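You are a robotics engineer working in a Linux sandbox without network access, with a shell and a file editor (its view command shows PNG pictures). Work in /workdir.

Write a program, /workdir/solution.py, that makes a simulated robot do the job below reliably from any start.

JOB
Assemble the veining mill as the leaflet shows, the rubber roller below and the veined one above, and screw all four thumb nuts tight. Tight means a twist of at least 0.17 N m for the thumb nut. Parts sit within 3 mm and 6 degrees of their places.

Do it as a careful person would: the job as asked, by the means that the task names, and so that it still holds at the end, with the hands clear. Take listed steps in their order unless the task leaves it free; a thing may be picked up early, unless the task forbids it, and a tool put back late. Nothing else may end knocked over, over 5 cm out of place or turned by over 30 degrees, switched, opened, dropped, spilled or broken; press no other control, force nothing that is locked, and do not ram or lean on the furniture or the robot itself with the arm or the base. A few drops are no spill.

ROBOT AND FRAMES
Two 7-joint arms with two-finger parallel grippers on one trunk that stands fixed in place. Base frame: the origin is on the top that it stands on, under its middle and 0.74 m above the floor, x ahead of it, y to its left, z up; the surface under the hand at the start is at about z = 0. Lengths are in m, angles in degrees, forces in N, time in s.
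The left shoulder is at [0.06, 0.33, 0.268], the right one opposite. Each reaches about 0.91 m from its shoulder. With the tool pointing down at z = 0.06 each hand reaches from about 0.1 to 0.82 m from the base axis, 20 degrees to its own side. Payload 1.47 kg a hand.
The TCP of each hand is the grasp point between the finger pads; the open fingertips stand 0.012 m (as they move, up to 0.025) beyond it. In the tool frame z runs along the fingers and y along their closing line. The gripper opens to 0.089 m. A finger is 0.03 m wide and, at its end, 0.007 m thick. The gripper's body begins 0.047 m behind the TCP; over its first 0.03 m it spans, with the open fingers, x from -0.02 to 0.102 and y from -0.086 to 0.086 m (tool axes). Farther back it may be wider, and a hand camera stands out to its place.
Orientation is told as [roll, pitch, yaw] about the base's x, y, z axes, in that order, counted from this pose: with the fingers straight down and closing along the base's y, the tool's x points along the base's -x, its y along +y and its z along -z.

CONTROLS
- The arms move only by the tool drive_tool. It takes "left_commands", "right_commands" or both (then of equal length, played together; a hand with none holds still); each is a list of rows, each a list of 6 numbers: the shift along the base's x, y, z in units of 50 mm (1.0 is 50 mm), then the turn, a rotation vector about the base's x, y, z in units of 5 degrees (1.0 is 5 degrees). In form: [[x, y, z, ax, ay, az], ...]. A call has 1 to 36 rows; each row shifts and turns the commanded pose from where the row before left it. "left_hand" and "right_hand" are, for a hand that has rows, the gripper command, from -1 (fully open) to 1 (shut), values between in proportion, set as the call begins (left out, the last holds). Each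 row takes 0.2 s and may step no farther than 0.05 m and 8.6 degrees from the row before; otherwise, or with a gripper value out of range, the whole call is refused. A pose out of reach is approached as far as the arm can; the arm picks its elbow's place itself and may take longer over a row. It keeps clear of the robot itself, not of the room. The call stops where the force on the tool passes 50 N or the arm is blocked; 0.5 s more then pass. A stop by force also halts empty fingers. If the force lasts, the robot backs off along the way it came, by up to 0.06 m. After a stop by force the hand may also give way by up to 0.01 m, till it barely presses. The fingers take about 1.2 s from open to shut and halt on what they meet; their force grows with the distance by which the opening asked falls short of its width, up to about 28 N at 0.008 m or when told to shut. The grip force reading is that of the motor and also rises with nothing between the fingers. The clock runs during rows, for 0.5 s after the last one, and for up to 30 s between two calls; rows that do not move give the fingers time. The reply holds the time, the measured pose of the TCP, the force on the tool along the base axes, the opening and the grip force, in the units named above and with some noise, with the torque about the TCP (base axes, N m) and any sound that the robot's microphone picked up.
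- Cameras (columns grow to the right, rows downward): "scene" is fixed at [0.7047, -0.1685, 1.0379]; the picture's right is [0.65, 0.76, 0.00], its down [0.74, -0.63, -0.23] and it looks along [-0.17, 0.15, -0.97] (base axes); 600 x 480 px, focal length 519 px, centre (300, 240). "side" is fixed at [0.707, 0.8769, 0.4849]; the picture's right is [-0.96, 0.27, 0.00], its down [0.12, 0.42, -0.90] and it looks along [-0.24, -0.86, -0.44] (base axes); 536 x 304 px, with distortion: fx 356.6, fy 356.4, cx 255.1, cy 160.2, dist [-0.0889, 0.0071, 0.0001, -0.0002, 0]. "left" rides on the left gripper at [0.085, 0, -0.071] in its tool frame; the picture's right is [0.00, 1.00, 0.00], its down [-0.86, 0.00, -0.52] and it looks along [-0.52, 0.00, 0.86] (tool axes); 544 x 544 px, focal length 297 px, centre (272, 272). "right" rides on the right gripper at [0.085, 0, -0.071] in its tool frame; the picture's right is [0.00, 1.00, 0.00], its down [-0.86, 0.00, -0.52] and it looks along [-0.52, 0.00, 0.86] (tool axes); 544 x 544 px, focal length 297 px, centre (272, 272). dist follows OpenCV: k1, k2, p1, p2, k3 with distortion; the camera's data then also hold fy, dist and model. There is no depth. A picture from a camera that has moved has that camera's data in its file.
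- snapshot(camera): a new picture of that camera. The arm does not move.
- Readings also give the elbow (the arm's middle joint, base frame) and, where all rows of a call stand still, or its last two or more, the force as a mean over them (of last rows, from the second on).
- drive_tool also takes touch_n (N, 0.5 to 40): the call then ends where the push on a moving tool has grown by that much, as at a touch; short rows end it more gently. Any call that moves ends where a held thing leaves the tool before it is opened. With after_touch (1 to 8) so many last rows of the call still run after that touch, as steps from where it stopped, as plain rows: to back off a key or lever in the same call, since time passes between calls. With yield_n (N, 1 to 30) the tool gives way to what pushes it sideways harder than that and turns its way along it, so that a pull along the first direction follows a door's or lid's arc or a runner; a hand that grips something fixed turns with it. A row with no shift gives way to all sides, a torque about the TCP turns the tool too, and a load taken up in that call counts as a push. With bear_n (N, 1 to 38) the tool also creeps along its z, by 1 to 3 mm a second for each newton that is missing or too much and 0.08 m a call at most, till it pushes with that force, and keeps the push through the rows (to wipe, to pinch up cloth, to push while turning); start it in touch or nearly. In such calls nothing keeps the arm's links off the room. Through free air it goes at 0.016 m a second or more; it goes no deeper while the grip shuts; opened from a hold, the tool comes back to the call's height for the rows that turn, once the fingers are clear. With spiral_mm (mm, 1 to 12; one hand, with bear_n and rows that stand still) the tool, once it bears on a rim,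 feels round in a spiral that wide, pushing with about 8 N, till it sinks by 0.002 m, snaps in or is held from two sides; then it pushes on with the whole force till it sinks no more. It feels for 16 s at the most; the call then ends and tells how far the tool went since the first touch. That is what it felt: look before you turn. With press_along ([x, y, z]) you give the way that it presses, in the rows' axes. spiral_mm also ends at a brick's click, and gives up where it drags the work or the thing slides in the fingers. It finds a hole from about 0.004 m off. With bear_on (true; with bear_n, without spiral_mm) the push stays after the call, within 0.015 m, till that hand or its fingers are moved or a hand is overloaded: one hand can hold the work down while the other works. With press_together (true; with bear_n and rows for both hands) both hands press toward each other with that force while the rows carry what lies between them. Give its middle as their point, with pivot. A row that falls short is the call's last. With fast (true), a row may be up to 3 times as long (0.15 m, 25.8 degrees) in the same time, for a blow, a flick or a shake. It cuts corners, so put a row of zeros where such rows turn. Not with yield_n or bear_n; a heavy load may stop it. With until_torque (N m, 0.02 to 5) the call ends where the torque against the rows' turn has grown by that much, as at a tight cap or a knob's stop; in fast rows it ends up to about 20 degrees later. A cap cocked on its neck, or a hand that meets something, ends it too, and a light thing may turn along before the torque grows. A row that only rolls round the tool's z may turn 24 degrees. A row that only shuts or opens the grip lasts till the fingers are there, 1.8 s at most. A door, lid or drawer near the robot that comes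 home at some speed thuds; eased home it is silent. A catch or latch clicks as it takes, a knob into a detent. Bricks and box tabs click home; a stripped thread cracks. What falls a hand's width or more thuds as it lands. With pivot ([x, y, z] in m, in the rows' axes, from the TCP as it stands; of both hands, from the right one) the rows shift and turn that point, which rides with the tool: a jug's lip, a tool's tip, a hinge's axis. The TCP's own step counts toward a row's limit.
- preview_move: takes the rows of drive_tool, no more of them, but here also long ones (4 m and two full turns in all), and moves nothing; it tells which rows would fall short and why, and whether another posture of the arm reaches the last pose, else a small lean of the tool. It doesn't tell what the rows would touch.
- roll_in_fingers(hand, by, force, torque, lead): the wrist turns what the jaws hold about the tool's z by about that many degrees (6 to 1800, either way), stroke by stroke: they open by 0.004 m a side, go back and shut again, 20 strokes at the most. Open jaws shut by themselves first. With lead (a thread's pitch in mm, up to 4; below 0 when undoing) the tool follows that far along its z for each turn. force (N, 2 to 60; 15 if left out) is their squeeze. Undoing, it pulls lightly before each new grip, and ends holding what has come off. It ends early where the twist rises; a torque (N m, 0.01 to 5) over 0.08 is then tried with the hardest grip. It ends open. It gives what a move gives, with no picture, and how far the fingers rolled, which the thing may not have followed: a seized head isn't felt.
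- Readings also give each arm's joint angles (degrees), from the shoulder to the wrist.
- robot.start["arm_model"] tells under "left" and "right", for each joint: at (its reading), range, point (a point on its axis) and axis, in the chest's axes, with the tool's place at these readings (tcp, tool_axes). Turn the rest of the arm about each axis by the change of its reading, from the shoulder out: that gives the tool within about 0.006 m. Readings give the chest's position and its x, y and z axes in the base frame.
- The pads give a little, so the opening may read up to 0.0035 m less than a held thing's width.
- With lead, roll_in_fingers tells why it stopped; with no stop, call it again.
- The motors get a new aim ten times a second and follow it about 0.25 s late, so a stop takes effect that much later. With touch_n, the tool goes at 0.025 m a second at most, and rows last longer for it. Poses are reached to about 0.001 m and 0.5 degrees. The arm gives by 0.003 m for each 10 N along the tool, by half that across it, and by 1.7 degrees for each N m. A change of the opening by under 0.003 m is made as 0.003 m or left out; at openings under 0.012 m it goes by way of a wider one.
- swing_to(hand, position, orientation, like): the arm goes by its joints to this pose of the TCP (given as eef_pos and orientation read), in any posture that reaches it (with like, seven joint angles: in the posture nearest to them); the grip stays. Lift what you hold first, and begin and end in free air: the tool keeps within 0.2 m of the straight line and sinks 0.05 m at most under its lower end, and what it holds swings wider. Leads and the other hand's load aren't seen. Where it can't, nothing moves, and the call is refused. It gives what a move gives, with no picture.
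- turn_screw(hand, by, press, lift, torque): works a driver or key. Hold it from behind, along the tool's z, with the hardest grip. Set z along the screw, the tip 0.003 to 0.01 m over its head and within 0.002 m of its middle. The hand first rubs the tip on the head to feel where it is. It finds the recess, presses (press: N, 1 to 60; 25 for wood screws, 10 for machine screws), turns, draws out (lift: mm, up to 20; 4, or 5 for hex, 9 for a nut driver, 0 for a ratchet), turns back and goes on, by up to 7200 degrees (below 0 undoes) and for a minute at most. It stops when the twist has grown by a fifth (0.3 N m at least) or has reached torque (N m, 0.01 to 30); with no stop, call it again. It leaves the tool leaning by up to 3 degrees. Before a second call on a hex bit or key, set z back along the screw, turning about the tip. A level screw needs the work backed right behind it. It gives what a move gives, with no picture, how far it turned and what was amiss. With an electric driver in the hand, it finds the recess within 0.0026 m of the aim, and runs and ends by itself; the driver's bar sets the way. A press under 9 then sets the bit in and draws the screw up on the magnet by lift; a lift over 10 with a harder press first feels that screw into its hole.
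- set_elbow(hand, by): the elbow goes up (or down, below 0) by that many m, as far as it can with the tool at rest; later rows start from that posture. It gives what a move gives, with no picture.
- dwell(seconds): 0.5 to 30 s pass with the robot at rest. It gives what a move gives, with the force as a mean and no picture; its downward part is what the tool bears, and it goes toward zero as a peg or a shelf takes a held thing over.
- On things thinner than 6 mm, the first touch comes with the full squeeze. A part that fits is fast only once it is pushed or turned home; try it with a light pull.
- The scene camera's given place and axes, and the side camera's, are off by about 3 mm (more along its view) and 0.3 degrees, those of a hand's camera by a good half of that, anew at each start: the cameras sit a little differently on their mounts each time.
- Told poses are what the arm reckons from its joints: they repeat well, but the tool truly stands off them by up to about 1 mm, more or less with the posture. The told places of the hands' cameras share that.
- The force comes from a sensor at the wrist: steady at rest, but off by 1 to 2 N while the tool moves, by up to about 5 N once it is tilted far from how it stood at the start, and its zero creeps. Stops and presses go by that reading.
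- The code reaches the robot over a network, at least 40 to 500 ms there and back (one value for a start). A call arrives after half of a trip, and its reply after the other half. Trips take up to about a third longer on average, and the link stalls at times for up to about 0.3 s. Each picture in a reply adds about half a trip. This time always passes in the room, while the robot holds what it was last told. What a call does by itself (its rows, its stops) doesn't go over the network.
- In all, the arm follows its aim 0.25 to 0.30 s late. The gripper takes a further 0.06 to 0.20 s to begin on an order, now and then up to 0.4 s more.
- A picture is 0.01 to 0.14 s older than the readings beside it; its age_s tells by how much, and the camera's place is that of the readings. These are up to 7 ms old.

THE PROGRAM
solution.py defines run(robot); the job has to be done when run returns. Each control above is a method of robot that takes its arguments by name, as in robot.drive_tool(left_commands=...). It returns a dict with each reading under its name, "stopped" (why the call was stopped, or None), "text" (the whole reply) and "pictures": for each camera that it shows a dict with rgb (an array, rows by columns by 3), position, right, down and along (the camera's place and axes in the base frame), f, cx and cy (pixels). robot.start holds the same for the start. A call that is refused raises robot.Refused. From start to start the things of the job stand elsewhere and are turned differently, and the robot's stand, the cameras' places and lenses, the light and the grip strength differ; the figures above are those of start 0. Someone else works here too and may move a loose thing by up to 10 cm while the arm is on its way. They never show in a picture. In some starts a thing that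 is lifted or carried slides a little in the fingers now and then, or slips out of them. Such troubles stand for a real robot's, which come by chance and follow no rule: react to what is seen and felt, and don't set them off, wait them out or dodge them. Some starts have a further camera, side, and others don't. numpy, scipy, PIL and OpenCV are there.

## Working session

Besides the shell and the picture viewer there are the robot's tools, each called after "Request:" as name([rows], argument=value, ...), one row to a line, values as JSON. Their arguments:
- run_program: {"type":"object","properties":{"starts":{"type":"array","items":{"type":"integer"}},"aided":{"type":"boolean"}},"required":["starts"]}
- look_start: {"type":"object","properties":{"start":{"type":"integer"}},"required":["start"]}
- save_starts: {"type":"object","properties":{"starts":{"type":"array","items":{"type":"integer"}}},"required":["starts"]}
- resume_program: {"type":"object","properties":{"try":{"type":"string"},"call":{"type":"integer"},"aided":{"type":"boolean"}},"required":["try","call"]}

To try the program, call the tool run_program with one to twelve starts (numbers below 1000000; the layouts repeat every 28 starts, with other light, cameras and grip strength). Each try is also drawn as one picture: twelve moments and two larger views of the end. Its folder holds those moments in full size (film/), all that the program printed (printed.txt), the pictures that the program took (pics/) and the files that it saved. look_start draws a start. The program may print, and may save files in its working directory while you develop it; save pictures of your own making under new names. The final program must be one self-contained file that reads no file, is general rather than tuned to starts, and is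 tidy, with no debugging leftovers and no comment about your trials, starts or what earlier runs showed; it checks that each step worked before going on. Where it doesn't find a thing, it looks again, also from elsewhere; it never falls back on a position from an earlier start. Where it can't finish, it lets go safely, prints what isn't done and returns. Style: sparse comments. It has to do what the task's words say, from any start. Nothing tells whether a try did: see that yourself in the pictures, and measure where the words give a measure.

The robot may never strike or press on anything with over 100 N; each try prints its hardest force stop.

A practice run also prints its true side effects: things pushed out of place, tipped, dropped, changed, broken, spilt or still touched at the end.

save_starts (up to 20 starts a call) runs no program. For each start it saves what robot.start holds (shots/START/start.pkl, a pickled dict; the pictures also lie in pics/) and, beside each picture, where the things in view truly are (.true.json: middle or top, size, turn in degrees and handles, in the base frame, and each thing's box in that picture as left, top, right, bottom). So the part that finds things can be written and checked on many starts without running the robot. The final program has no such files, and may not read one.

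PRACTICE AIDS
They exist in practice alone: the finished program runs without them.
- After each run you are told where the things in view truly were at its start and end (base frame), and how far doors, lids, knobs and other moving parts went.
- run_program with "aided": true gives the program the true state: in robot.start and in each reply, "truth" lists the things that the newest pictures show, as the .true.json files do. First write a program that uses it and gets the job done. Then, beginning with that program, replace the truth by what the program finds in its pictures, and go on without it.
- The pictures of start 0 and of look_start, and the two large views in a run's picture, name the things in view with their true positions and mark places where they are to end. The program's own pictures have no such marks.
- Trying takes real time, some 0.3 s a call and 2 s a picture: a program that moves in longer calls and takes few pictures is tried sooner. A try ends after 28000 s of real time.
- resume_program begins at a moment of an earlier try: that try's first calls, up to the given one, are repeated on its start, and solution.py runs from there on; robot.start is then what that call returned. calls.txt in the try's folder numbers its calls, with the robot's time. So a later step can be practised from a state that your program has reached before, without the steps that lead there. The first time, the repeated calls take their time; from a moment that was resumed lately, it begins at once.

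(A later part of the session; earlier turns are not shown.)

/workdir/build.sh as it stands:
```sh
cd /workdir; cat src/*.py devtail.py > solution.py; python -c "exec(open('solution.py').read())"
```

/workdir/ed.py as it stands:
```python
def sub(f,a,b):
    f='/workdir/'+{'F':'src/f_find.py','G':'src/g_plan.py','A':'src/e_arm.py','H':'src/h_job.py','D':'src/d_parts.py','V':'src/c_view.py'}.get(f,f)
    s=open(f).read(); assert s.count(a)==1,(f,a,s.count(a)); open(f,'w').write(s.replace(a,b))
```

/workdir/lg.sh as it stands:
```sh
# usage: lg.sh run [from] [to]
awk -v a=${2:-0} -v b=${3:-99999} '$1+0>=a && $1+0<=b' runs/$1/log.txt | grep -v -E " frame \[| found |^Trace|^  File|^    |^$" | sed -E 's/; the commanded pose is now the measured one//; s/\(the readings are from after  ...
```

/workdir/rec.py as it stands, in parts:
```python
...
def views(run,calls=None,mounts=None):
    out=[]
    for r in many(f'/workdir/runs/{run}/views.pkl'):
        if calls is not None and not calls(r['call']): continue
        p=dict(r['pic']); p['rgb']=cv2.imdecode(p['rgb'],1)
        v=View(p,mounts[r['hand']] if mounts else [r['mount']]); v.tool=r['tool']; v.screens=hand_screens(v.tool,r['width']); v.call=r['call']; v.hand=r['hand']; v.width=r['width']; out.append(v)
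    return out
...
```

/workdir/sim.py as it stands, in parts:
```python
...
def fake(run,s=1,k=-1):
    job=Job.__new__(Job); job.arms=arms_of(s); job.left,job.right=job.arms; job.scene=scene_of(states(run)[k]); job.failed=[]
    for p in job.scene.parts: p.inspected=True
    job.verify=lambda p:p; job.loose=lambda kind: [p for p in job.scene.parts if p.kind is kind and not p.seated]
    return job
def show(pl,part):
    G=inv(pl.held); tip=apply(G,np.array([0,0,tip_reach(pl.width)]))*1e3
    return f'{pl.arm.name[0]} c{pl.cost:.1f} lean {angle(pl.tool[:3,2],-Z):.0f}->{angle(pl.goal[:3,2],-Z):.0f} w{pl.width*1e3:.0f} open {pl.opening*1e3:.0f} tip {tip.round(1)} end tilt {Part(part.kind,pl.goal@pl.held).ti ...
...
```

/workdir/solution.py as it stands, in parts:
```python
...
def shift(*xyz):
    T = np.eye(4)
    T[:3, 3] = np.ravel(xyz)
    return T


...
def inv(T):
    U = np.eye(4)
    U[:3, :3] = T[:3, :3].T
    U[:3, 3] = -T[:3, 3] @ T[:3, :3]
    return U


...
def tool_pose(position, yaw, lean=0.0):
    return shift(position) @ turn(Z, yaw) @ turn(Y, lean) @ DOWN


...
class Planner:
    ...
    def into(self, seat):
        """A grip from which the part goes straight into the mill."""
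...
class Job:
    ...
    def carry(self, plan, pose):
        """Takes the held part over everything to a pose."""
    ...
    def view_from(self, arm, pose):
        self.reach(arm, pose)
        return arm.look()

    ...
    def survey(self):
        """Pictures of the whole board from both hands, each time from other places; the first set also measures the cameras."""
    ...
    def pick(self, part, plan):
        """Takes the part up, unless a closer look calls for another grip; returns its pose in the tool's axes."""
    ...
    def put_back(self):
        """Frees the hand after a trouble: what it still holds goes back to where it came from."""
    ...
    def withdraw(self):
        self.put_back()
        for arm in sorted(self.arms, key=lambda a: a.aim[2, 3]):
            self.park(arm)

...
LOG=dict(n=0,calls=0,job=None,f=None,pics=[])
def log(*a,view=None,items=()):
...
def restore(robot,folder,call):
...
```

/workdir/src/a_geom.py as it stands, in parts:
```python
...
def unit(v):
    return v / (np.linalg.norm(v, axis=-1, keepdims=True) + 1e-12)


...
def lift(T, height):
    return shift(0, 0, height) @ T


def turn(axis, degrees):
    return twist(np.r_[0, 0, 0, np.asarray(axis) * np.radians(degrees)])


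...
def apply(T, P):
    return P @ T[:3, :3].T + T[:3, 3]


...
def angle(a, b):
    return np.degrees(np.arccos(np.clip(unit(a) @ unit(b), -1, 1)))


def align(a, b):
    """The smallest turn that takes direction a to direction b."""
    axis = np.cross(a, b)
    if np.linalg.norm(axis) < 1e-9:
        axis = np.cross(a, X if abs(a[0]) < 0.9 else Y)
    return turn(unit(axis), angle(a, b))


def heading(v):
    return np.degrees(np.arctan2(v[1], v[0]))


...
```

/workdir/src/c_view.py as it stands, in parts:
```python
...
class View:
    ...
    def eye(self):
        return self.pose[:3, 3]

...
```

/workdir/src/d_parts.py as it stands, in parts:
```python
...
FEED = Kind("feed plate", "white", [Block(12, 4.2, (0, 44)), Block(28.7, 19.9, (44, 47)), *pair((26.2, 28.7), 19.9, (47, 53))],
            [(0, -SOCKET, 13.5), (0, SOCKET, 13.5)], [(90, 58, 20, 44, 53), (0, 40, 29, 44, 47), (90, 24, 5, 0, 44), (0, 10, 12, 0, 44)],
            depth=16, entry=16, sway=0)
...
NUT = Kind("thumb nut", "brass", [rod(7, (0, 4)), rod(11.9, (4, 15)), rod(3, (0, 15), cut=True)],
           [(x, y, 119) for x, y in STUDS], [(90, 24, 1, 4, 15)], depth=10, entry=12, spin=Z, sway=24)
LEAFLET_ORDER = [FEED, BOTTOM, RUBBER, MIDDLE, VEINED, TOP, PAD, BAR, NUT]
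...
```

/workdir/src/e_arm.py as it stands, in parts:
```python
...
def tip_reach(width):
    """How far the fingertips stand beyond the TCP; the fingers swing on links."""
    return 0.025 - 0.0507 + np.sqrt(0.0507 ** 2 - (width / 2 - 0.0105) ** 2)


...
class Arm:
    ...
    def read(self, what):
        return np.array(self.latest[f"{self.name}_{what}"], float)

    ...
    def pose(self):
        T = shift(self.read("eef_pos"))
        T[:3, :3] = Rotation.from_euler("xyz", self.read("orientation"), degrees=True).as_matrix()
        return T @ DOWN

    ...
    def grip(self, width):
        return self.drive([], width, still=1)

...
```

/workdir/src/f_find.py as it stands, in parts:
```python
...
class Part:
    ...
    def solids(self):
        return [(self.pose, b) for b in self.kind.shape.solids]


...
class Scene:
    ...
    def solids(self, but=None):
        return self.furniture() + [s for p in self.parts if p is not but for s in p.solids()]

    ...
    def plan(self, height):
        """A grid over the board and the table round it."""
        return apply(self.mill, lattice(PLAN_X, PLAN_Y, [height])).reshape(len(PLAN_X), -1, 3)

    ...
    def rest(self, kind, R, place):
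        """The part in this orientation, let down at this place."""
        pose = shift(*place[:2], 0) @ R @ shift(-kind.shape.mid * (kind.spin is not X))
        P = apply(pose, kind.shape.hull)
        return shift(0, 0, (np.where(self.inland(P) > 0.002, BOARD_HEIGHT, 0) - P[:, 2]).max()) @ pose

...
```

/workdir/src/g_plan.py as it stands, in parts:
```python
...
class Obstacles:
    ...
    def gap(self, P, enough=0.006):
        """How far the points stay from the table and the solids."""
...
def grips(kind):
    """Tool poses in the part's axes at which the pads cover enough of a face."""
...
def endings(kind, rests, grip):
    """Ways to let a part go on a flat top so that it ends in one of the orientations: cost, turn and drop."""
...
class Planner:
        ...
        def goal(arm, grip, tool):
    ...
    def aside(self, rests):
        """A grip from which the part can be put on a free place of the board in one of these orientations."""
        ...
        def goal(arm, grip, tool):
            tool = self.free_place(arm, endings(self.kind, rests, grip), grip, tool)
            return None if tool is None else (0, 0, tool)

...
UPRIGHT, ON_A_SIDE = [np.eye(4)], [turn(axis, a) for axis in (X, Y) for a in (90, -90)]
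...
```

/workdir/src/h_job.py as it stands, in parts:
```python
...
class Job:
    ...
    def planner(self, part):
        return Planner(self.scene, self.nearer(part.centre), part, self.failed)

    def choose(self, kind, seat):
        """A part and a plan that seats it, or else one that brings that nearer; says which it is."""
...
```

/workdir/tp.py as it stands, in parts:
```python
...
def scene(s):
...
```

```bash
cd /workdir && cat > t.py <<'E'
exec(open("/workdir/sim.py").read().split("if __name__")[0])
job=fake('029_start95'); sc=job.scene
sc.parts=[p for p in sc.parts if p.seated]
print(len(sc.parts))
for place in [(0.545,0.158),(0.5,0.3),(0.36,0.2),(0.6,0.0),(0.45,-0.15)]:
    row=[]
    for yaw in range(0,360,30):
        p=Part(NUT,sc.rest(NUT,turn(Z,yaw)@turn(Y,90),np.array(place))); sc.parts.append(p)
        t=time.time(); pl=job.planner(p).aside(UPRIGHT); sc.parts.remove(p)
        row.append(f"{yaw}:{pl.arm.name[0]+'%.0f'%pl.cost if pl else '-'}")
    print(place,*row,flush=True)
p=Part(NUT,sc.rest(NUT,turn(Y,90),np.array([0.5,0.3]))); sc.parts.append(p); pl=job.planner(p).aside(UPRIGHT); print(show(pl,p))
for g in grips(NUT):
    if 100<abs(g.lean) or abs(g.lean)<50: continue
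    e=endings(NUT,UPRIGHT,g)
    if e and g.lean>0 and g.pose[1,1]*0+1 and g.pose[0,1]>0: print(g.lean,round(g.cost,1),apply(g.pose,np.array([0,0,tip_reach(g.width)])).round(4),[(round(c,1),round(angle(T[:3,2],Z)),round(d,4)) for c,T,d in e])
E
OMP_NUM_THREADS=1 python t.py
```

```text
17
(0.545, 0.158) 0:l6 30:l6 60:l7 90:l7 120:l7 150:l8 180:l7 210:- 240:l7 270:l7 300:l6 330:l6
(0.5, 0.3) 0:l6 30:l6 60:l6 90:l6 120:l6 150:l7 180:l12 210:l6 240:l6 270:l6 300:l6 330:l6
(0.36, 0.2) 0:l6 30:l6 60:l6 90:l6 120:l6 150:l12 180:l8 210:l7 240:l6 270:l6 300:- 330:l6
(0.6, 0.0) 0:l6 30:l6 60:l6 90:l6 120:l8 150:- 180:- 210:l7 240:l6 270:r12 300:r17 330:l14
(0.45, -0.15) 0:r6 30:r6 60:r6 90:- 120:- 150:r6 180:r7 210:l10 240:r6 270:r6 300:r7 330:r6
l c6.4 lean 10->56 w24 open 40 tip [ 0.   6.4 16.5] end tilt 24 at [0.5  0.3  0.04]
50 0.0 [0.     0.0044 0.0058] [(np.float64(3.6), 24, np.float64(0.0015))]
50 0.2 [0.     0.0018 0.0028] [(np.float64(4.8), 24, np.float64(0.0033))]
50 0.2 [0.     0.0069 0.0089] [(np.float64(4.7), 0, np.float64(0.004)), (np.float64(3.4), 12, np.float64(0.0019)), (np.float64(2.6), 24, 0)]
50 1.0 [0.     0.0095 0.012 ] [(np.float64(2.6), 0, np.float64(0.0009)), (np.float64(2.2), 12, 0), (np.float64(2.6), 24, 0)]
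50 3.4 [0.     0.0121 0.015 ] [(np.float64(2.0), 0, 0), (np.float64(2.2), 12, 0), (np.float64(2.6), 24, 0)]
50 0.4 [0.     0.0032 0.0068] [(np.float64(4.3), 12, np.float64(0.0032)), (np.float64(2.7), 24, np.float64(0.0002))]
50 0.6 [0.     0.0006 0.0037] [(np.float64(3.9), 24, np.float64(0.002))]
50 0.6 [0.     0.0058 0.0099] [(np.float64(4.0), 0, np.float64(0.003)), (np.float64(2.7), 12, np.float64(0.0007)), (np.float64(2.6), 24, 0)]
50 1.4 [-0.     -0.0019  0.0007] [(np.float64(5.0), 24, np.float64(0.0037))]
50 1.4 [0.     0.0084 0.0129] [(np.float64(2.0), 0, 0), (np.float64(2.2), 12, 0), (np.float64(2.6), 24, 0)]
50 3.8 [0.     0.0109 0.016 ] [(np.float64(2.0), 0, 0), (np.float64(2.2), 12, 0), (np.float64(2.6), 24, 0)]
50 0.4 [0.     0.0055 0.0049] [(np.float64(4.5), 24, np.float64(0.0029))]
50 0.6 [0.     0.0081 0.0079] [(np.float64(4.2), 12, np.float64(0.0031)), (np.float64(3.3), 24, np.float64(0.0011))]
50 1.4 [0.     0.0107 0.011 ] [(np.float64(3.3), 0, np.float64(0.0019)), (np.float64(2.6), 12, np.float64(0.0006)), (np.float64(2.6), 24, 0)]
50 3.8 [0.     0.0132 0.0141] [(np.float64(2.0), 0, 0), (np.float64(2.2), 12, 0), (np.float64(2.6), 24, 0)]
50 2.1 [0.     0.0021 0.0078] [(np.float64(3.5), 12, np.float64(0.002)), (np.float64(2.6), 24, 0)]
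50 2.4 [-0.     -0.0005  0.0047] [(np.float64(3.0), 24, np.float64(0.0006))]
50 2.4 [0.     0.0046 0.0108] [(np.float64(3.4), 0, np.float64(0.002)), (np.float64(2.2), 12, 0), (np.float64(2.6), 24, 0)]
50 3.2 [-0.     -0.0031  0.0016] [(np.float64(4.1), 24, np.float64(0.0024))]
50 3.1 [0.     0.0072 0.0139] [(np.float64(2.0), 0, 0), (np.float64(2.2), 12, 0), (np.float64(2.6), 24, 0)]
50 4.8 [0.     0.0098 0.017 ] [(np.float64(2.0), 0, 0), (np.float64(2.2), 12, 0), (np.float64(2.6), 24, 0)]
50 1.2 [0.     0.01   0.0063] [(np.float64(4.8), 24, np.float64(0.0034))]
50 2.0 [0.     0.0126 0.0094] [(np.float64(4.4), 0, np.float64(0.0035)), (np.float64(3.9), 12, np.float64(0.0026)), (np.float64(3.6), 24, np.float64(0.0016))]
50 4.4 [0.     0.0151 0.0125] [(np.float64(2.3), 0, np.float64(0.0004)), (np.float64(2.3), 12, np.float64(0.0001)), (np.float64(2.6), 24, 0)]
50 5.4 [0.     0.0182 0.0099] [(np.float64(4.0), 0, np.float64(0.003)), (np.float64(4.4), 12, np.float64(0.0033)), (np.float64(4.9), 24, np.float64(0.0035))]
60 0.0 [0.     0.0055 0.0063] [(np.float64(5.6), 24, np.float64(0.0038))]
60 0.2 [0.     0.0075 0.0098] [(np.float64(4.9), 12, np.float64(0.0031)), (np.float64(4.1), 24, np.float64(0.0015))]
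60 1.0 [0.     0.0095 0.0132] [(np.float64(3.7), 0, np.float64(0.0012)), (np.float64(3.0), 12, np.float64(0.0001)), (np.float64(3.1), 24, 0)]
60 3.6 [0.     0.0115 0.0167] [(np.float64(2.9), 0, 0), (np.float64(2.9), 12, 0), (np.float64(3.1), 24, 0)]
60 0.4 [0.     0.0042 0.0071] [(np.float64(4.8), 24, np.float64(0.0026))]
60 0.6 [0.     0.0062 0.0105] [(np.float64(5.5), 0, np.float64(0.0039)), (np.float64(4.3), 12, np.float64(0.0021)), (np.float64(3.2), 24, np.float64(0.0003))]
60 1.4 [0.     0.0082 0.014 ] [(np.float64(3.2), 0, np.float64(0.0004)), (np.float64(2.9), 12, 0), (np.float64(3.1), 24, 0)]
60 3.9 [0.     0.0102 0.0175] [(np.float64(2.9), 0, 0), (np.float64(2.9), 12, 0), (np.float64(3.1), 24, 0)]
60 0.6 [0.     0.0088 0.009 ] [(np.float64(4.9), 24, np.float64(0.0027))]
60 1.4 [0.     0.0108 0.0125] [(np.float64(4.2), 0, np.float64(0.0019)), (np.float64(3.6), 12, np.float64(0.0011)), (np.float64(3.3), 24, np.float64(0.0004))]
60 3.9 [0.     0.0128 0.016 ] [(np.float64(2.9), 0, 0), (np.float64(2.9), 12, 0), (np.float64(3.1), 24, 0)]
60 0.8 [0.     0.0029 0.0078] [(np.float64(4.0), 24, np.float64(0.0014))]
60 1.0 [0.     0.0009 0.0043] [(np.float64(5.6), 24, np.float64(0.0038))]
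60 1.0 [0.     0.0049 0.0113] [(np.float64(5.0), 0, np.float64(0.0031)), (np.float64(3.6), 12, np.float64(0.0011)), (np.float64(3.1), 24, 0)]
60 1.8 [0.     0.0069 0.0147] [(np.float64(2.9), 0, 0), (np.float64(2.9), 12, 0), (np.float64(3.1), 24, 0)]
60 4.4 [0.     0.0089 0.0182] [(np.float64(2.9), 0, 0), (np.float64(2.9), 12, 0), (np.float64(3.1), 24, 0)]
60 2.0 [0.     0.013  0.0112] [(np.float64(5.0), 0, np.float64(0.0032)), (np.float64(4.7), 12, np.float64(0.0028)), (np.float64(4.6), 24, np.float64(0.0024))]
60 4.6 [0.     0.015  0.0147] [(np.float64(2.9), 0, 0), (np.float64(2.9), 12, 0), (np.float64(3.1), 24, np.float64(0.0))]
60 5.6 [0.     0.0185 0.0127] [(np.float64(4.1), 0, np.float64(0.0017)), (np.float64(4.6), 12, np.float64(0.0025)), (np.float64(5.2), 24, np.float64(0.0033))]
70 0.2 [0.     0.0081 0.0108] [(np.float64(6.3), 12, np.float64(0.0038)), (np.float64(5.6), 24, np.float64(0.0028))]
70 1.0 [0.     0.0095 0.0146] [(np.float64(4.0), 12, np.float64(0.0004)), (np.float64(3.7), 24, 0)]
70 3.6 [0.     0.0109 0.0183] [(np.float64(3.7), 12, 0), (np.float64(3.7), 24, 0)]
70 0.6 [0.     0.0067 0.0113] [(np.float64(5.8), 12, np.float64(0.003)), (np.float64(4.9), 24, np.float64(0.0017))]
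70 1.4 [0.     0.0081 0.0151] [(np.float64(3.7), 12, 0), (np.float64(3.7), 24, 0)]
70 4.0 [0.     0.0094 0.0188] [(np.float64(3.7), 12, 0), (np.float64(3.7), 24, 0)]
70 0.6 [0.     0.0095 0.0103] [(np.float64(6.3), 24, np.float64(0.0038))]
70 1.4 [0.     0.0109 0.014 ] [(np.float64(4.6), 12, np.float64(0.0012)), (np.float64(4.4), 24, np.float64(0.001))]
70 4.0 [0.     0.0123 0.0178] [(np.float64(3.7), 12, 0), (np.float64(3.7), 24, 0)]
70 0.8 [0.     0.0039 0.0081] [(np.float64(6.1), 24, np.float64(0.0036))]
70 1.0 [0.     0.0053 0.0118] [(np.float64(5.2), 12, np.float64(0.0022)), (np.float64(4.2), 24, np.float64(0.0007))]
70 1.8 [0.     0.0067 0.0156] [(np.float64(3.7), 12, 0), (np.float64(3.7), 24, 0)]
70 4.4 [0.     0.008  0.0193] [(np.float64(3.7), 12, 0), (np.float64(3.7), 24, 0)]
70 2.0 [0.     0.0132 0.0132] [(np.float64(5.4), 12, np.float64(0.0025)), (np.float64(5.5), 24, np.float64(0.0027))]
70 4.6 [0.     0.0146 0.017 ] [(np.float64(3.7), 12, 0), (np.float64(3.7), 24, 0)]
70 5.6 [0.     0.0184 0.0156] [(np.float64(4.6), 12, np.float64(0.0013)), (np.float64(5.5), 24, np.float64(0.0026))]
70 6.9 [0.     0.0231 0.0139] [(np.float64(6.4), 12, np.float64(0.0039))]
80 0.2 [0.     0.0086 0.012 ] [(np.float64(6.9), 24, np.float64(0.0035))]
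80 1.0 [0.     0.0093 0.016 ] [(np.float64(4.7), 24, np.float64(0.0002))]
80 3.7 [0.     0.01   0.0199] [(np.float64(4.6), 24, 0)]
80 0.6 [0.     0.0072 0.0123] [(np.float64(6.4), 24, np.float64(0.0027))]
80 1.4 [0.     0.0078 0.0162] [(np.float64(4.6), 24, 0)]
80 4.0 [0.     0.0085 0.0202] [(np.float64(4.6), 24, 0)]
80 1.4 [0.     0.0108 0.0157] [(np.float64(5.3), 24, np.float64(0.0011))]
80 4.0 [0.     0.0115 0.0197] [(np.float64(4.6), 24, 0)]
80 1.0 [0.     0.0057 0.0126] [(np.float64(5.8), 24, np.float64(0.0019))]
80 1.8 [0.     0.0064 0.0165] [(np.float64(4.6), 24, 0)]
80 4.4 [0.     0.0071 0.0204] [(np.float64(4.6), 24, 0)]
80 2.0 [0.     0.0133 0.0153] [(np.float64(6.2), 24, np.float64(0.0025))]
80 4.7 [0.     0.014  0.0192] [(np.float64(4.6), 24, 0)]
80 5.7 [0.     0.0179 0.0185] [(np.float64(5.5), 24, np.float64(0.0014))]
90 0.2 [0.     0.009  0.0135] [(np.float64(8.0), 24, np.float64(0.0036))]
90 1.0 [0.     0.009  0.0175] [(np.float64(5.6), 24, 0)]
90 3.7 [0.     0.009  0.0215] [(np.float64(5.6), 24, 0)]
90 0.6 [0.     0.0075 0.0135] [(np.float64(7.6), 24, np.float64(0.003))]
90 1.4 [0.     0.0075 0.0175] [(np.float64(5.6), 24, 0)]
90 4.0 [0.     0.0075 0.0215] [(np.float64(5.6), 24, 0)]
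90 1.4 [0.     0.0105 0.0175] [(np.float64(6.0), 24, np.float64(0.0006))]
90 4.0 [0.     0.0105 0.0215] [(np.float64(5.6), 24, 0)]
90 1.0 [0.     0.006  0.0135] [(np.float64(7.2), 24, np.float64(0.0024))]
90 1.8 [0.     0.006  0.0175] [(np.float64(5.6), 24, 0)]
90 4.4 [0.     0.006  0.0215] [(np.float64(5.6), 24, 0)]
90 2.0 [0.     0.013  0.0175] [(np.float64(6.6), 24, np.float64(0.0016))]
90 4.7 [0.     0.013  0.0215] [(np.float64(5.6), 24, 0)]
90 3.0 [0.     0.017  0.0175] [(np.float64(7.7), 24, np.float64(0.0032))]
90 5.7 [0.     0.017  0.0215] [(np.float64(5.6), 24, 0)]
90 6.9 [0.     0.022  0.0215] [(np.float64(6.6), 24, np.float64(0.0016))]
```

```bash
cd /workdir && python - <<'E'
from ed import sub
sub('G','''        for tilt in range(0, (kind.sway if len(rests) == 1 else 24) + 1, 12):''','''        for tilt in range(0, (kind.sway if len(rests) == 1 else 12) + 1, 12):''')
sub('G','''        """The tool pose at which to put the held part down, well away from everything."""
        for (_, R, drop), place in itertools.product(sorted(endings, key=lambda e: e[0]), self.places):
            facing = heading(tool[:3, 1]) - heading((R @ grip.pose)[:3, 1])
''','''        """The tool pose at which to put the held part down, away from everything; if it lies, with its top ahead."""
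        for (_, R, drop), place in itertools.product(sorted(endings, key=lambda e: e[0]), self.places):
            facing = heading(tool[:3, 1]) - heading((R @ grip.pose)[:3, 1]) if R[2, 2] > 0.5 else -heading(R[:3, 2])
''')
E
sh build.sh; cat > rc.py <<'E'
exec(open("/workdir/sim.py").read().split("if __name__")[0])
def stage(kind):
    job=fake('029_start95'); sc=job.scene; sc.parts=[]
    for k in LEAFLET_ORDER:
        for seat in (k.seats if k is not kind else k.seats[:-1]):
            p=Part(k,sc.mill@seat); p.seated=True; sc.parts.append(p)
        if k is kind: break
    return job
def attempt(job,kind,pose,verbose=False):
    sc=job.scene; part=Part(kind,pose); part.inspected=True; sc.parts.append(part); seq=''
    try:
        for n in range(5):
            try: _,plan,direct=job.choose(kind,kind.seats[-1])
            except Trouble as e: return seq+'X'
            if verbose: print('   ',show(plan,part))
            seq+=plan.arm.name[0]
            if direct: return seq
            T=plan.goal@plan.held; R=T.copy(); R[:3,3]=0
            k=np.abs(R[2,:3]).argmax(); R=align(R[:3,k]*np.sign(R[2,k]),Z)@R
            part.pose=sc.rest(kind,R,apply(T,kind.shape.mid))
        return seq+'LOOP'
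    finally: sc.parts.remove(part)
RESTS={'up':np.eye(4),'x':turn(X,90),'y':turn(Y,90),'inv':turn(X,180)}
if __name__=='__main__':
    rng=np.random.default_rng(int(sys.argv[1]))
    for name in sys.argv[2:]:
        kind=globals()[name]; job=stage(kind)
        for rn,R in RESTS.items():
            if kind.spin is X and rn!='up' or kind.spin is Z and rn=='y' or rn=='inv' and len(kind.alike)>2: continue
            out=[]; t=time.time()
            for n in range(8):
                while True:
                    place=np.array([rng.uniform(0.3,0.64),rng.uniform(-0.35,0.42)]); yaw=rng.uniform(0,360)
                    pose=job.scene.rest(kind,turn(Z,yaw)@R,place)
                    if Obstacles(job.scene.solids()).gap(apply(pose,kind.shape.skin))>0.001: break
                r=attempt(job,kind,pose); out.append(r if r[-1] in 'lr' else f'{r}@{place.round(3)},{yaw:.0f}')
            print(name,rn,*out,f'{time.time()-t:.0f}s',flush=True)
E
(OMP_NUM_THREADS=1 timeout 560 python rc.py 0 NUT TOP PAD BAR RUBBER VEINED > o1.txt 2>&1 &) ; OMP_NUM_THREADS=1 timeout 560 python rc.py 0 BOTTOM MIDDLE FEED > o2.txt 2>&1; cat o1.txt o2.txt
```

```text
NUT up r l l l r l l r 4s
/workdir/rc.py:13: UserWarning: Gimbal lock detected. Setting third angle to zero since it is not possible to uniquely determine all angles.
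  try: _,plan,direct=job.choose(kind,kind.seats[-1])
NUT x ll rr ll ll rr rr ll ll 7s
NUT inv rrr lrr rrr lll lrl lll lll lrr 26s
TOP up l r l l l l l l 8s
TOP x ll ll rr rr ll rr ll ll 8s
TOP y rrr rr rr rrr ll rr ll rr 11s
TOP inv lll lll rrr lll lll rrr rrr rrr 13s
PAD up l l l l r l l r 9s
PAD x ll rr lll ll ll ll ll ll 13s
BAR up l l l X@[ 0.338 -0.037],0 l l l l 2s
BAR x rr rr ll ll ll ll ll rr 2s
BAR y ll ll ll rr rr rr rr ll 3s
RUBBER up l r r l l l l l 14s
VEINED up r l l r l l l l 1s
BOTTOM up r l l l r l l r 14s
/workdir/rc.py:13: UserWarning: Gimbal lock detected. Setting third angle to zero since it is not possible to uniquely determine all angles.
  try: _,plan,direct=job.choose(kind,kind.seats[-1])
BOTTOM x ll rr ll ll rr rr lll ll 15s
BOTTOM y rr rr rr ll rll lll X@[0.445 0.128],358 rl 19s
BOTTOM inv lll rrr lll lll lll lll lll llll 18s
MIDDLE up l l r r l r l l 1s
MIDDLE x rr rr ll ll rr ll rr ll 6s
MIDDLE y ll rr ll ll rr rr rr ll 2s
FEED up l l l r l l r l 6s
FEED x rr lll ll lll ll ll rll ll 18s
FEED y lllllLOOP@[0.444 0.326],31 lllllLOOP@[0.541 0.258],288 lllllLOOP@[0.41  0.263],81 lllllLOOP@[0.553 0.306],50 lllllLOOP@[0.539 0.282],353 lllllLOOP@[ 0.587 -0.023],353 lllllLOOP@[0.631 0.038],271 lllllLOOP@[0.611 0.017],311 83s
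FEED inv rrrrrLOOP@[ 0.539 -0.124],276 rrrrrLOOP@[ 0.494 -0.278],141 lllllLOOP@[0.617 0.177],297 lllllLOOP@[0.481 0.276],359 lllllLOOP@[0.343 0.209],101 lllllLOOP@[0.365 0.314],203 lllllLOOP@[0.465 0.342],31 rrrrrLOOP@[ 0.537 -0.097],63 73s
```

```bash
cd /workdir && cat > t.py <<'E'
exec(open("/workdir/rc.py").read().split("if __name__")[0])
job=stage(FEED)
for R in (turn(Y,90),turn(X,180),turn(X,90),turn(X,112),turn(Y,111)):
    print(attempt(job,FEED,job.scene.rest(FEED,turn(Z,30)@R,np.array([0.5,0.28])),True),flush=True)
E
OMP_NUM_THREADS=1 python t.py 2>&1 | grep -v -i -E "gimbal|try:"; for r in 019_start1 019_start21 024_start1 024_start21; do echo $r; W=170 sh lg.sh $r 85 180 | grep -E "inspect|plan|detour|trouble" | head -8; done
```

```text
Traceback (most recent call last):
  File "/workdir/t.py", line 1, in <module>
    exec(open("/workdir/rc.py").read().split("if __name__")[0])
    ~~~~^^^^^^^^^^^^^^^^^^^^^^^^^^^^^^^^^^^^^^^^^^^^^^^^^^^^^^^
  File "<string>", line 1
    exec(open("/workdir/sim.py").read().split("
                                              ^
SyntaxError: unterminated string literal (detected at line 1)
019_start1
 87 147.4 trouble the arm was stopped on its way 
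 104 190.6 inspect feed plate [0.3209 0.2366 0.022 ] 74 0.34 
 104 190.6 plan feed plate False None 
 104 190.6 detour bottom bearing 1 ('left',15.3,[283.6,284.7,46,160.5,23.7,38.6],[428.7,286.4,44.3,180,40,16.7]) 
 117 218.2 plan feed plate False None 
 117 218.2 detour feed plate 4 ('left',3,[305.1,225.6,46,-179.8,6.1,34.6],[345.1,165.2,46.7,180,-10,34.6]) 
 138 251.9 inspect feed plate [0.3732 0.184 0.0223] 70 0.45 
 138 251.9 plan feed plate False ('left',4.1,0.074,[350.4,168.3,44,180,-40.4,34.7],[-0,-11.2,59.8,-180,30,-90],[374.9,185.8,68.8,180,30,34.7]) 
019_start21
 85 148.8 plan feed plate True ('left',1,0.074,[540.3,118,68.8,-180,-5,-21.9],[0,5,59.8,-180,-5,-90],[376.4,20.2,82.3,180,-5,-0.1]) 
 93 165.6 trouble the arm was stopped on its way 
 104 180.5 inspect feed plate [0.5296 0.1288 0.0213] 70 0.43 
 104 180.5 plan feed plate True ('left',15.1,0.068,[508.5,133,38.3,-179.8,-60.4,-11.3],[-0,-8.8,52.4,-180,10,-90],[372.6,20.2,74.9,-180,10,179.9]) 
 107 197.9 trouble the arm did not get there (stopped in row 4 (left hand): the force on the tool passed its limit at 50 N ) 
 117 214.3 inspect feed plate [0.5295 0.1289 0.0217] 70 0.41 
 117 214.3 plan feed plate True ('left',15,0.068,[508.5,133,38.7,-179.8,-60.3,-11.3],[-0,-8.8,52.4,-180,10,-90],[372.6,20.2,74.9,-180,10,179.9]) 
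 120 231.4 trouble the arm did not get there (stopped in row 4 (left hand): the force on the tool passed its limit at 50 N ) 
024_start1
 90 146.8 trouble the arm was stopped on its way 
 92 149.3 plan feed plate True ('left',0.9,0.074,[360.1,267.3,68.8,180,5,24.9],[-0,-5,59.8,-180,5,-90],[475,20,82.3,180,5,0]) 
 124 196.6 inspect feed plate [ 0.6232 -0.1308 0.0351] 2 0.39 
 124 196.6 plan feed plate True ('right',1.1,0.074,[618.7,-133.1,68.8,-180,-5,27],[-0,-5,59.8,180,-5,90],[377,20,82.3,180,-5,0]) 
024_start21
 90 149.2 trouble the arm was stopped on its way 
 92 151.7 plan feed plate True ('left',1,0.074,[549.1,114.1,68.8,-180,5,-22],[-0,-5,59.8,-180,5,-90],[474.4,19.7,82.3,-180,5,-0]) 
 124 199.0 inspect feed plate [ 0.5381 -0.0561 0.035 ] 2 0.46 
 124 199.0 plan feed plate True ('right',1,0.074,[534,-58.9,68.8,180,-5,34.7],[-0,-5,59.8,180,-5,90],[376.4,19.8,82.3,-180,-5,-0]) 
 143 232.4 plan bottom bearing True ('right',9.3,0.04,[385.1,-106.1,50,-180,-0,-42.4],[-0,-4,41,-180,0,-90],[429.4,-38.3,97.9,-180,-0,-0]) 
 148 240.7 trouble the part is not where it was 
 172 278.7 inspect bottom bearing [ 0.33 -0.168 0.0225] 0 0.58 
 172 278.7 plan bottom bearing True ('right',8.7,0.04,[330,-168,50,-180,-0,-42.9],[-0,-0,41,-180,0,-90],[425.4,-38.3,97.9,-180,-0,-0]) 
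```

```bash
cd /workdir && sed -i 's/read().split("if __name__")\[0\])/read().rsplit("if __"+"name__",1)[0])/' rc.py && cat > t.py <<'E'
exec(open("/workdir/rc.py").read().rsplit("if __"+"name__",1)[0])
job=stage(FEED)
for R in (turn(Y,90),turn(X,180),turn(X,90),turn(X,70),turn(Y,58)):
    print(attempt(job,FEED,job.scene.rest(FEED,turn(Z,30)@R,np.array([0.5,0.28])),True),flush=True)
E
OMP_NUM_THREADS=1 python t.py 2>&1 | grep -v -i -E "gimbal|try:"
```

```text
    l c3.0 lean 0->0 w10 open 26 tip [ 4. -0. 22.] end tilt 90 at [0.5  0.28 0.06]
    l c3.0 lean 0->0 w10 open 26 tip [ 4. -0. 22.] end tilt 90 at [0.5  0.28 0.06]
    l c3.0 lean 0->0 w10 open 26 tip [ 4. -0. 22.] end tilt 90 at [0.5  0.28 0.06]
    l c3.0 lean 0->0 w10 open 26 tip [ 4. -0. 22.] end tilt 90 at [0.5  0.28 0.06]
    l c3.0 lean 0->0 w10 open 26 tip [ 4. -0. 22.] end tilt 90 at [0.5  0.28 0.06]
lllllLOOP
    l c6.9 lean 30->48 w10 open 26 tip [ 1.1  0.  12.2] end tilt 102 at [0.48 0.3  0.06]
    l c3.0 lean 0->0 w10 open 26 tip [-4.  0. 22.] end tilt 90 at [0.5  0.28 0.06]
    l c3.0 lean 0->0 w10 open 26 tip [-4.  0. 22.] end tilt 90 at [0.5  0.28 0.06]
    l c3.0 lean 0->0 w10 open 26 tip [-4.  0. 22.] end tilt 90 at [0.5  0.28 0.06]
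    l c3.0 lean 0->0 w10 open 26 tip [-4.  0. 22.] end tilt 90 at [0.5  0.28 0.06]
lllllLOOP
    l c5.6 lean 40->50 w58 open 74 tip [-0.  -1.9 41.7] end tilt 0 at [0.5  0.29 0.06]
    l c1.2 lean 5->5 w58 open 74 tip [ 0.   3.1 38.4] end tilt 0 at [0.38 0.02 0.08]
ll
    l c3.3 lean 40->30 w58 open 74 tip [ 0.   0.4 41.2] end tilt 0 at [0.5  0.29 0.07]
    l c1.2 lean 5->5 w58 open 74 tip [ 0.   3.1 38.4] end tilt 0 at [0.38 0.02 0.08]
ll
    l c4.9 lean 43->0 w58 open 74 tip [ 0.  0. 37.] end tilt 0 at [0.51 0.28 0.07]
    l c1.2 lean 5->5 w58 open 74 tip [ 0.   3.1 38.4] end tilt 0 at [0.38 0.02 0.08]
ll
```

```bash
cd /workdir && python - <<'E'
s=open('rc.py').read()
s=s.replace("            part.pose=sc.rest(kind,R,","            if kind is FEED and k<2: R=turn(unit(np.cross(R[:3,2],Z)),20)@R\n            part.pose=sc.rest(kind,R,")
s=s.replace("            out=[]; t=","            if kind is FEED and rn in 'xy': R=turn({'x':X,'y':Y}[rn],70)\n            out=[]; t=")
open('rc.py','w').write(s)
E
(OMP_NUM_THREADS=1 timeout 560 python rc.py 1 FEED > o1.txt 2>&1 &) ; OMP_NUM_THREADS=1 timeout 560 python rc.py 2 FEED > o2.txt 2>&1; sleep 20; cat o1.txt o2.txt | grep -v -i -E "gimbal|try:"
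```

```text
FEED up l r l l r r l r 6s
FEED x rr X@[0.313 0.057],165 rr lll rr ll rrr ll 29s
FEED y rrrrrLOOP@[ 0.628 -0.234],174 lllllLOOP@[0.308 0.169],331 lllllLOOP@[0.581 0.332],238 lllllLOOP@[0.383 0.242],76 rrrrrLOOP@[ 0.583 -0.302],297 rllllLOOP@[0.336 0.138],137 lllllLOOP@[0.547 0.153],155 lllllLOOP@[0.595 0.137],292 173s
FEED inv rrrrrLOOP@[ 0.639 -0.163],92 rrrrrLOOP@[ 0.325 -0.151],275 rrrrrLOOP@[ 0.537 -0.251],135 lllllLOOP@[0.443 0.162],164 lllllLOOP@[0.499 0.297],262 rrrrrLOOP@[ 0.337 -0.194],102 rrr lllllLOOP@[0.63  0.246],285 125s
FEED up r l r l l l r l 6s
FEED x ll ll ll ll rrr ll ll rr 20s
FEED y rrrrrLOOP@[ 0.338 -0.335],300 lllllLOOP@[0.472 0.393],82 lllllLOOP@[0.401 0.364],282 rrrrrLOOP@[ 0.304 -0.122],4 rrrrrLOOP@[ 0.581 -0.265],21 rllllLOOP@[ 0.634 -0.007],115 rrrrrLOOP@[ 0.478 -0.345],53 rrrrrLOOP@[ 0.509 -0.13 ],327 218s
FEED inv rrrrrLOOP@[ 0.627 -0.304],75 lllllLOOP@[0.491 0.243],23 lllllLOOP@[0.607 0.318],286 lllllLOOP@[0.318 0.402],221 rrr lllllLOOP@[0.438 0.4  ],218 rrrrrLOOP@[ 0.629 -0.316],318 lllllLOOP@[0.49 0.2 ],69 111s
```

```bash
cd /workdir && python - <<'E'
from ed import sub
sub('D','(0, 40, 29, 44, 47)','(0, 40, 29, 44, 50)')
E
sh build.sh; (OMP_NUM_THREADS=1 timeout 560 python rc.py 1 FEED > o1.txt 2>&1 &) ; OMP_NUM_THREADS=1 timeout 560 python rc.py 2 FEED > o2.txt 2>&1; sleep 20; cat o1.txt o2.txt | grep -v -i -E "gimbal|try:";  OMP_NUM_THREADS=1 python t.py 2>&1 | grep -v -i -E "gimbal|try:"
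```

```text
FEED up l r l l r r l r 8s
FEED x rr X@[0.313 0.057],165 rr lll rr ll rrr ll 33s
FEED y rr ll ll ll rr rl rl rl 35s
FEED up r l r l l l r l 8s
FEED x ll ll ll ll rrr ll ll rr 25s
FEED y rr ll ll rr rr ll rr rr 20s
FEED inv rrr lll lll lll rrr lll rrr lll 31s
    l c9.5 lean 40->50 w40 open 56 tip [-1.4  0.  37.8] end tilt 0 at [0.49 0.27 0.06]
    l c1.2 lean 5->5 w58 open 74 tip [ 0.   3.1 38.4] end tilt 0 at [0.38 0.02 0.08]
ll
    l c6.9 lean 30->48 w10 open 26 tip [ 1.1  0.  12.2] end tilt 102 at [0.48 0.3  0.06]
    l c7.5 lean 40->30 w40 open 56 tip [ 0.  0. 39.] end tilt 0 at [0.5  0.29 0.07]
    l c0.9 lean 5->5 w58 open 74 tip [ 0.   3.1 38.4] end tilt 0 at [0.38 0.02 0.08]
lll
    l c5.6 lean 40->50 w58 open 74 tip [-0.  -1.9 41.7] end tilt 0 at [0.5  0.29 0.06]
    l c1.2 lean 5->5 w58 open 74 tip [ 0.   3.1 38.4] end tilt 0 at [0.38 0.02 0.08]
ll
    l c3.3 lean 40->30 w58 open 74 tip [ 0.   0.4 41.2] end tilt 0 at [0.5  0.29 0.07]
    l c1.2 lean 5->5 w58 open 74 tip [ 0.   3.1 38.4] end tilt 0 at [0.38 0.02 0.08]
ll
    l c5.2 lean 48->10 w40 open 56 tip [ 1.4 -0.  39.1] end tilt 0 at [0.5  0.28 0.07]
    l c1.2 lean 5->5 w58 open 74 tip [ 0.   3.1 38.4] end tilt 0 at [0.38 0.02 0.08]
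ll
```

```bash
cd /workdir && cat > rc2.py <<'E'
exec(open("/workdir/rc.py").read().rsplit("if __"+"name__",1)[0])
import warnings; warnings.simplefilter('ignore')
rng=np.random.default_rng(int(sys.argv[1]))
for name in sys.argv[2:]:
    kind=globals()[name]; job=stage(kind); sc=job.scene; obs=Obstacles(sc.solids()); res=[]
    for n in range(14):
        for _ in range(1000):
            rn=rng.choice(['up'] if kind.spin is X else ['up','up','x','y','inv']); R=RESTS[rn]
            if kind is FEED and rn in 'xy': R=turn({'x':X,'y':Y}[rn],70)
            loc=np.array([rng.uniform(-0.14,0.14),rng.uniform(-0.12,0.13),0]); place=apply(sc.mill,loc); yaw=rng.uniform(0,360)
            pose=sc.rest(kind,turn(Z,yaw)@R,place); on=abs(loc[0])<0.082 and abs(loc[1])<0.063
            if on: pose=lift(pose,0.0135)
            if obs.gap(apply(pose,kind.shape.skin))>0.0002: break
        r=attempt(job,kind,pose); res.append(r[-1] in 'lr')
        if not res[-1]: print('  ',name,rn,r,'on' if on else 'by',(loc*1e3).round(),round(yaw),flush=True)
    print(name,sum(res),'/',len(res),flush=True)
E
(OMP_NUM_THREADS=1 timeout 570 python rc2.py 0 NUT TOP PAD BAR RUBBER VEINED > o1.txt 2>&1 &) ; OMP_NUM_THREADS=1 timeout 570 python rc2.py 0 BOTTOM MIDDLE FEED > o2.txt 2>&1; sleep 5; cat o1.txt o2.txt
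```

```text
   NUT inv X by [ 12. 114.   0.] 294
   NUT up X on [42. 52.  0.] 140
   NUT y X by [-102.   60.    0.] 189
   NUT x X on [-76.  36.   0.] 30
NUT 10 / 14
   TOP up lllllLOOP by [126.  -5.   0.] 273
   TOP inv X by [ 85. 111.   0.] 96
   TOP x X by [-24.  87.   0.] 4
TOP 11 / 14
   PAD x X on [-54. -53.   0.] 311
   PAD x X on [22. 31.  0.] 346
PAD 12 / 14
   BOTTOM inv X by [ 12. 114.   0.] 294
   BOTTOM up X on [42. 52.  0.] 140
   BOTTOM inv X on [-1. 12.  0.] 283
BOTTOM 11 / 14
MIDDLE 14 / 14
   FEED up rrrrrLOOP by [-120.    5.    0.] 268
   FEED x X by [ 71. 108.   0.] 171
FEED 12 / 14
```

```bash
cd /workdir && grep "=====" runs/029_start63/log.txt | cut -c1-60 | tr '\n' ';'; cat > drop.py <<'E'
def main(robot):
    job=LOG['job']=restore(robot,'029_start63',CALL); rng=np.random.default_rng(3)
    for kind in DROPS:
        for k,part in enumerate([p for p in job.scene.parts if p.kind is kind and not p.seated]):
            try:
                plan=job.planner(part).into(kind.seats[k])
                if plan is None: continue
                if job.pick(part,plan) is None: continue
                arm=plan.arm; start=arm.aim
                goal=lift(plan.goal,0.3); goal[2,3]=0.1
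                way=unit((start[:3,3]-goal[:3,3])*(1,1,0)); goal=shift(way*rng.uniform(0,0.07))@goal
                below=max(0.03,-apply(goal@plan.held,kind.shape.hull)[:,2].min()+goal[2,3]); goal[2,3]=job.scene.mill[2,3]+0.155+below
                job.carry(plan,goal); arm.grip(plan.opening); job.load=None; job.scene.parts.remove(part)
                log('dropped',kind.name,(apply(inv(job.scene.mill),goal[:3,3])*1e3).round())
            except Trouble as t: log('trouble',t); job.put_back()
    for a in job.arms[::-1]:
        for yaw in (90,135,180,225,270):
            for c in ((0,0,0.19),):
                try: job.view_from(a,tool_pose(apply(job.scene.mill,np.array(c)),yaw))
                except Trouble: pass
    log('survey'); job.survey(); job.withdraw()
E
sh build.sh; cat drop.py >> solution.py
```

```text
  81  104.3 ===== feed plate [  0. -44.  14.] ; 100  167.6 ===== feed plate [ 0. 44. 14.] ; 119  201.8 ===== bottom bearing [-58.   0.  14.] ; 138  238.5 ===== bottom bearing [58.  0. 14.] ; 170  290.9 ===== rubber roller [ 0.  0. 40.] ; 201  346.6 ===== middle bearing [-58.   0.  40.] ; 221  381.7 ===== middle bearing [58.  0. 40.] ; 240  411.9 ===== veined roller [ 0.  0. 82.] ; 271  473.8 ===== top bearing [-58.   0.  82.] ; 291  505.9 ===== top bearing [58.  0. 82.] ; 310  535.1 ===== spring pad [-58.   0.  98.] ; 329  565.1 ===== spring pad [58.  0. 98.] ; 348  596.2 ===== yoke bar [-58.   0. 110.] ; 367  629.0 ===== yoke bar [ 58.   0. 110.] ; 423  730.3 ===== thumb nut [-58. -26. 119.] ; 488  948.6 ===== thumb nut [-58.  26. 119.] ; 553 1174.7 ===== thumb nut [ 58. -26. 119.] ; 618 1397.3 ===== thumb nut [ 58.  26. 119.] ;
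```

```bash
cd /workdir && echo "CALL=119; DROPS=[BOTTOM,MIDDLE,TOP,PAD]" >> solution.py
```

```text
(no output)
```

Request:
resume_program(try="029_start63", call=119, aided=true)

```text
start 63: the program ran to its end; ended at 480 s after 186 calls; force stops 0; side effects: none; picture: runs/030_start63/film.png
truly, at the start (base frame, m): feed plate middle [0.626, -0.023, 0.036], turned 104.0 degrees; bottom bearing middle [0.59, -0.123, 0.022], turned -52.0 degrees; middle bearing middle [0.535, -0.021, 0.03], turned 117.0 degrees; top bearing middle [0.579, 0.265, 0.02], turned -17.0 degrees; spring pad middle [0.31, 0.023, 0.015], turned -18.0 degrees; yoke bar middle [0.448, 0.376, 0.014], turned 178.0 degrees; feed plate middle [0.6, 0.063, 0.036], turned 167.0 degrees; bottom bearing middle [0.336, 0.239, 0.022], turned -53.0 degrees; middle bearing middle [0.547, 0.13, 0.03], turned -9.0 degrees; top bearing middle [0.486, 0.379, 0.02], turned -179.0 degrees; spring pad middle [0.632, 0.326, 0.015], turned 47.0 degrees; yoke bar middle [0.386, 0.441, 0.009], turned 37.0 degrees; rubber roller middle [0.486, -0.324, 0.029], turned -87.0 degrees; veined roller middle [0.415, -0.234, 0.043], turned 90.0 degrees; thumb nut middle [0.517, 0.187, 0.017], turned -138.0 degrees; thumb nut middle [0.448, 0.187, 0.017], turned -58.0 degrees
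truly, at the end (base frame, m): feed plate middle [0.381, 0.02, 0.05], turned 90.0 degrees; bottom bearing middle [0.309, -0.065, 0.022], turned -39.0 degrees; middle bearing middle [0.43, 0.053, 0.062], turned 55.0 degrees; top bearing middle [0.411, -0.007, 0.034], turned -30.0 degrees; spring pad middle [0.416, 0.065, 0.078], turned -164.0 degrees; yoke bar middle [0.448, 0.376, 0.014], turned 178.0 degrees; feed plate middle [0.468, 0.02, 0.05], turned -90.0 degrees; bottom bearing middle [0.447, 0.045, 0.035], turned -151.0 degrees; middle bearing middle [0.457, 0.008, 0.091], turned -90.0 degrees; top bearing middle [0.431, 0.155, 0.02], turned -95.0 degrees; spring pad middle [0.438, -0.013, 0.031], turned 90.0 degrees; yoke bar middle [0.386, 0.441, 0.009], turned 37.0 degrees; rubber roller middle [0.495, -0.324, 0.029], turned -87.0 degrees; veined roller middle [0.415, -0.234, 0.043], turned 90.0 degrees; thumb nut middle [0.517, 0.187, 0.017], turned -138.0 degrees; thumb nut middle [0.448, 0.187, 0.017], turned -58.0 degrees
```

```bash
cd /workdir && echo "CALL=271; DROPS=[TOP,PAD,BAR,NUT]" >> solution.py
```

```text
(no output)
```

Request:
resume_program(try="029_start63", call=271, aided=true)

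```text
start 63: the program ran to its end; ended at 772 s after 198 calls; force stops 0; side effects: mill nut2 on the floor; picture: runs/031_start63/film.png
truly, at the start (base frame, m): feed plate middle [0.626, -0.023, 0.036], turned 104.0 degrees; bottom bearing middle [0.59, -0.123, 0.022], turned -52.0 degrees; middle bearing middle [0.535, -0.021, 0.03], turned 117.0 degrees; top bearing middle [0.579, 0.265, 0.02], turned -17.0 degrees; spring pad middle [0.31, 0.023, 0.015], turned -18.0 degrees; yoke bar middle [0.448, 0.376, 0.014], turned 178.0 degrees; feed plate middle [0.6, 0.063, 0.036], turned 167.0 degrees; bottom bearing middle [0.336, 0.239, 0.022], turned -53.0 degrees; middle bearing middle [0.547, 0.13, 0.03], turned -9.0 degrees; top bearing middle [0.486, 0.379, 0.02], turned -179.0 degrees; spring pad middle [0.632, 0.326, 0.015], turned 47.0 degrees; yoke bar middle [0.386, 0.441, 0.009], turned 37.0 degrees; rubber roller middle [0.486, -0.324, 0.029], turned -87.0 degrees; veined roller middle [0.415, -0.234, 0.043], turned 90.0 degrees; thumb nut middle [0.517, 0.187, 0.017], turned -138.0 degrees; thumb nut middle [0.448, 0.187, 0.017], turned -58.0 degrees
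truly, at the end (base frame, m): feed plate middle [0.381, 0.02, 0.05], turned 90.0 degrees; bottom bearing middle [0.425, 0.078, 0.036], turned -90.0 degrees; middle bearing middle [0.425, 0.078, 0.07], turned 90.0 degrees; top bearing middle [0.295, 0.099, 0.027], turned -90.0 degrees; spring pad middle [0.393, 0.047, 0.031], turned 20.0 degrees; yoke bar middle [0.515, 0.072, 0.014], turned -5.0 degrees; feed plate middle [0.469, 0.02, 0.05], turned -90.0 degrees; bottom bearing middle [0.425, -0.038, 0.036], turned -90.0 degrees; middle bearing middle [0.425, -0.038, 0.07], turned -90.0 degrees; top bearing middle [0.425, 0.09, 0.119], turned 143.0 degrees; spring pad middle [0.57, 0.046, 0.017], turned 147.0 degrees; yoke bar middle [0.386, 0.441, 0.009], turned 37.0 degrees; rubber roller middle [0.425, 0.019, 0.049], turned -90.0 degrees; veined roller middle [0.426, 0.032, 0.091], turned 90.0 degrees; thumb nut middle [-0.107, 1.117, 0.013], turned 133.0 degrees; thumb nut middle [0.368, 0.233, 0.017], turned 160.0 degrees
```

```bash
cd /workdir && grep -h -E "dropped|trouble" runs/030_start63/log.txt runs/031_start63/log.txt; cat > t.py <<'E'
exec(open("/workdir/rec.py").read())
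ims=[]
for run in ('030_start63','031_start63'):
    vs=views(run); vs=[v for v in vs if abs(v.tool[2,3]-0.199)<0.003][-10:]
    print(len(vs))
    for v in vs[0:5:2]: ims.append(v.rgb[:,:,::-1])
cv2.imwrite('v/a.png',np.vstack([np.hstack(ims[:3]),np.hstack(ims[3:])]))
E
python t.py
```

```text
 131  226.1 dropped bottom bearing [-52.   2. 196.] 
 142  247.1 dropped bottom bearing [ 45. -10. 196.] 
 153  268.2 dropped middle bearing [-13. -33. 209.] 
 162  283.2 dropped middle bearing [ 31. -30. 209.] 
 171  302.9 dropped top bearing [-52.  -3. 188.] 
 181  319.9 dropped top bearing [ 88.  -6. 188.] 
 191  338.5 dropped spring pad [-29. -17. 185.] 
 201  356.0 dropped spring pad [ 53.  10. 185.] 
 284  495.8 dropped top bearing [-53.  -3. 188.] 
 294  515.5 dropped top bearing [ 74.  -3. 188.] 
 304  532.8 dropped spring pad [ -9. -28. 185.] 
 314  551.1 dropped spring pad [ 40.  37. 185.] 
 324  572.0 dropped yoke bar [-51.  -0. 185.] 
 334  591.2 dropped thumb nut [-29. -17. 185.] 
 345  618.3 dropped thumb nut [-26.  22. 185.] 
 355  635.9 dropped thumb nut [ 68. -32. 185.] 
 365  653.0 dropped thumb nut [105.   5. 185.] 
10
10
```

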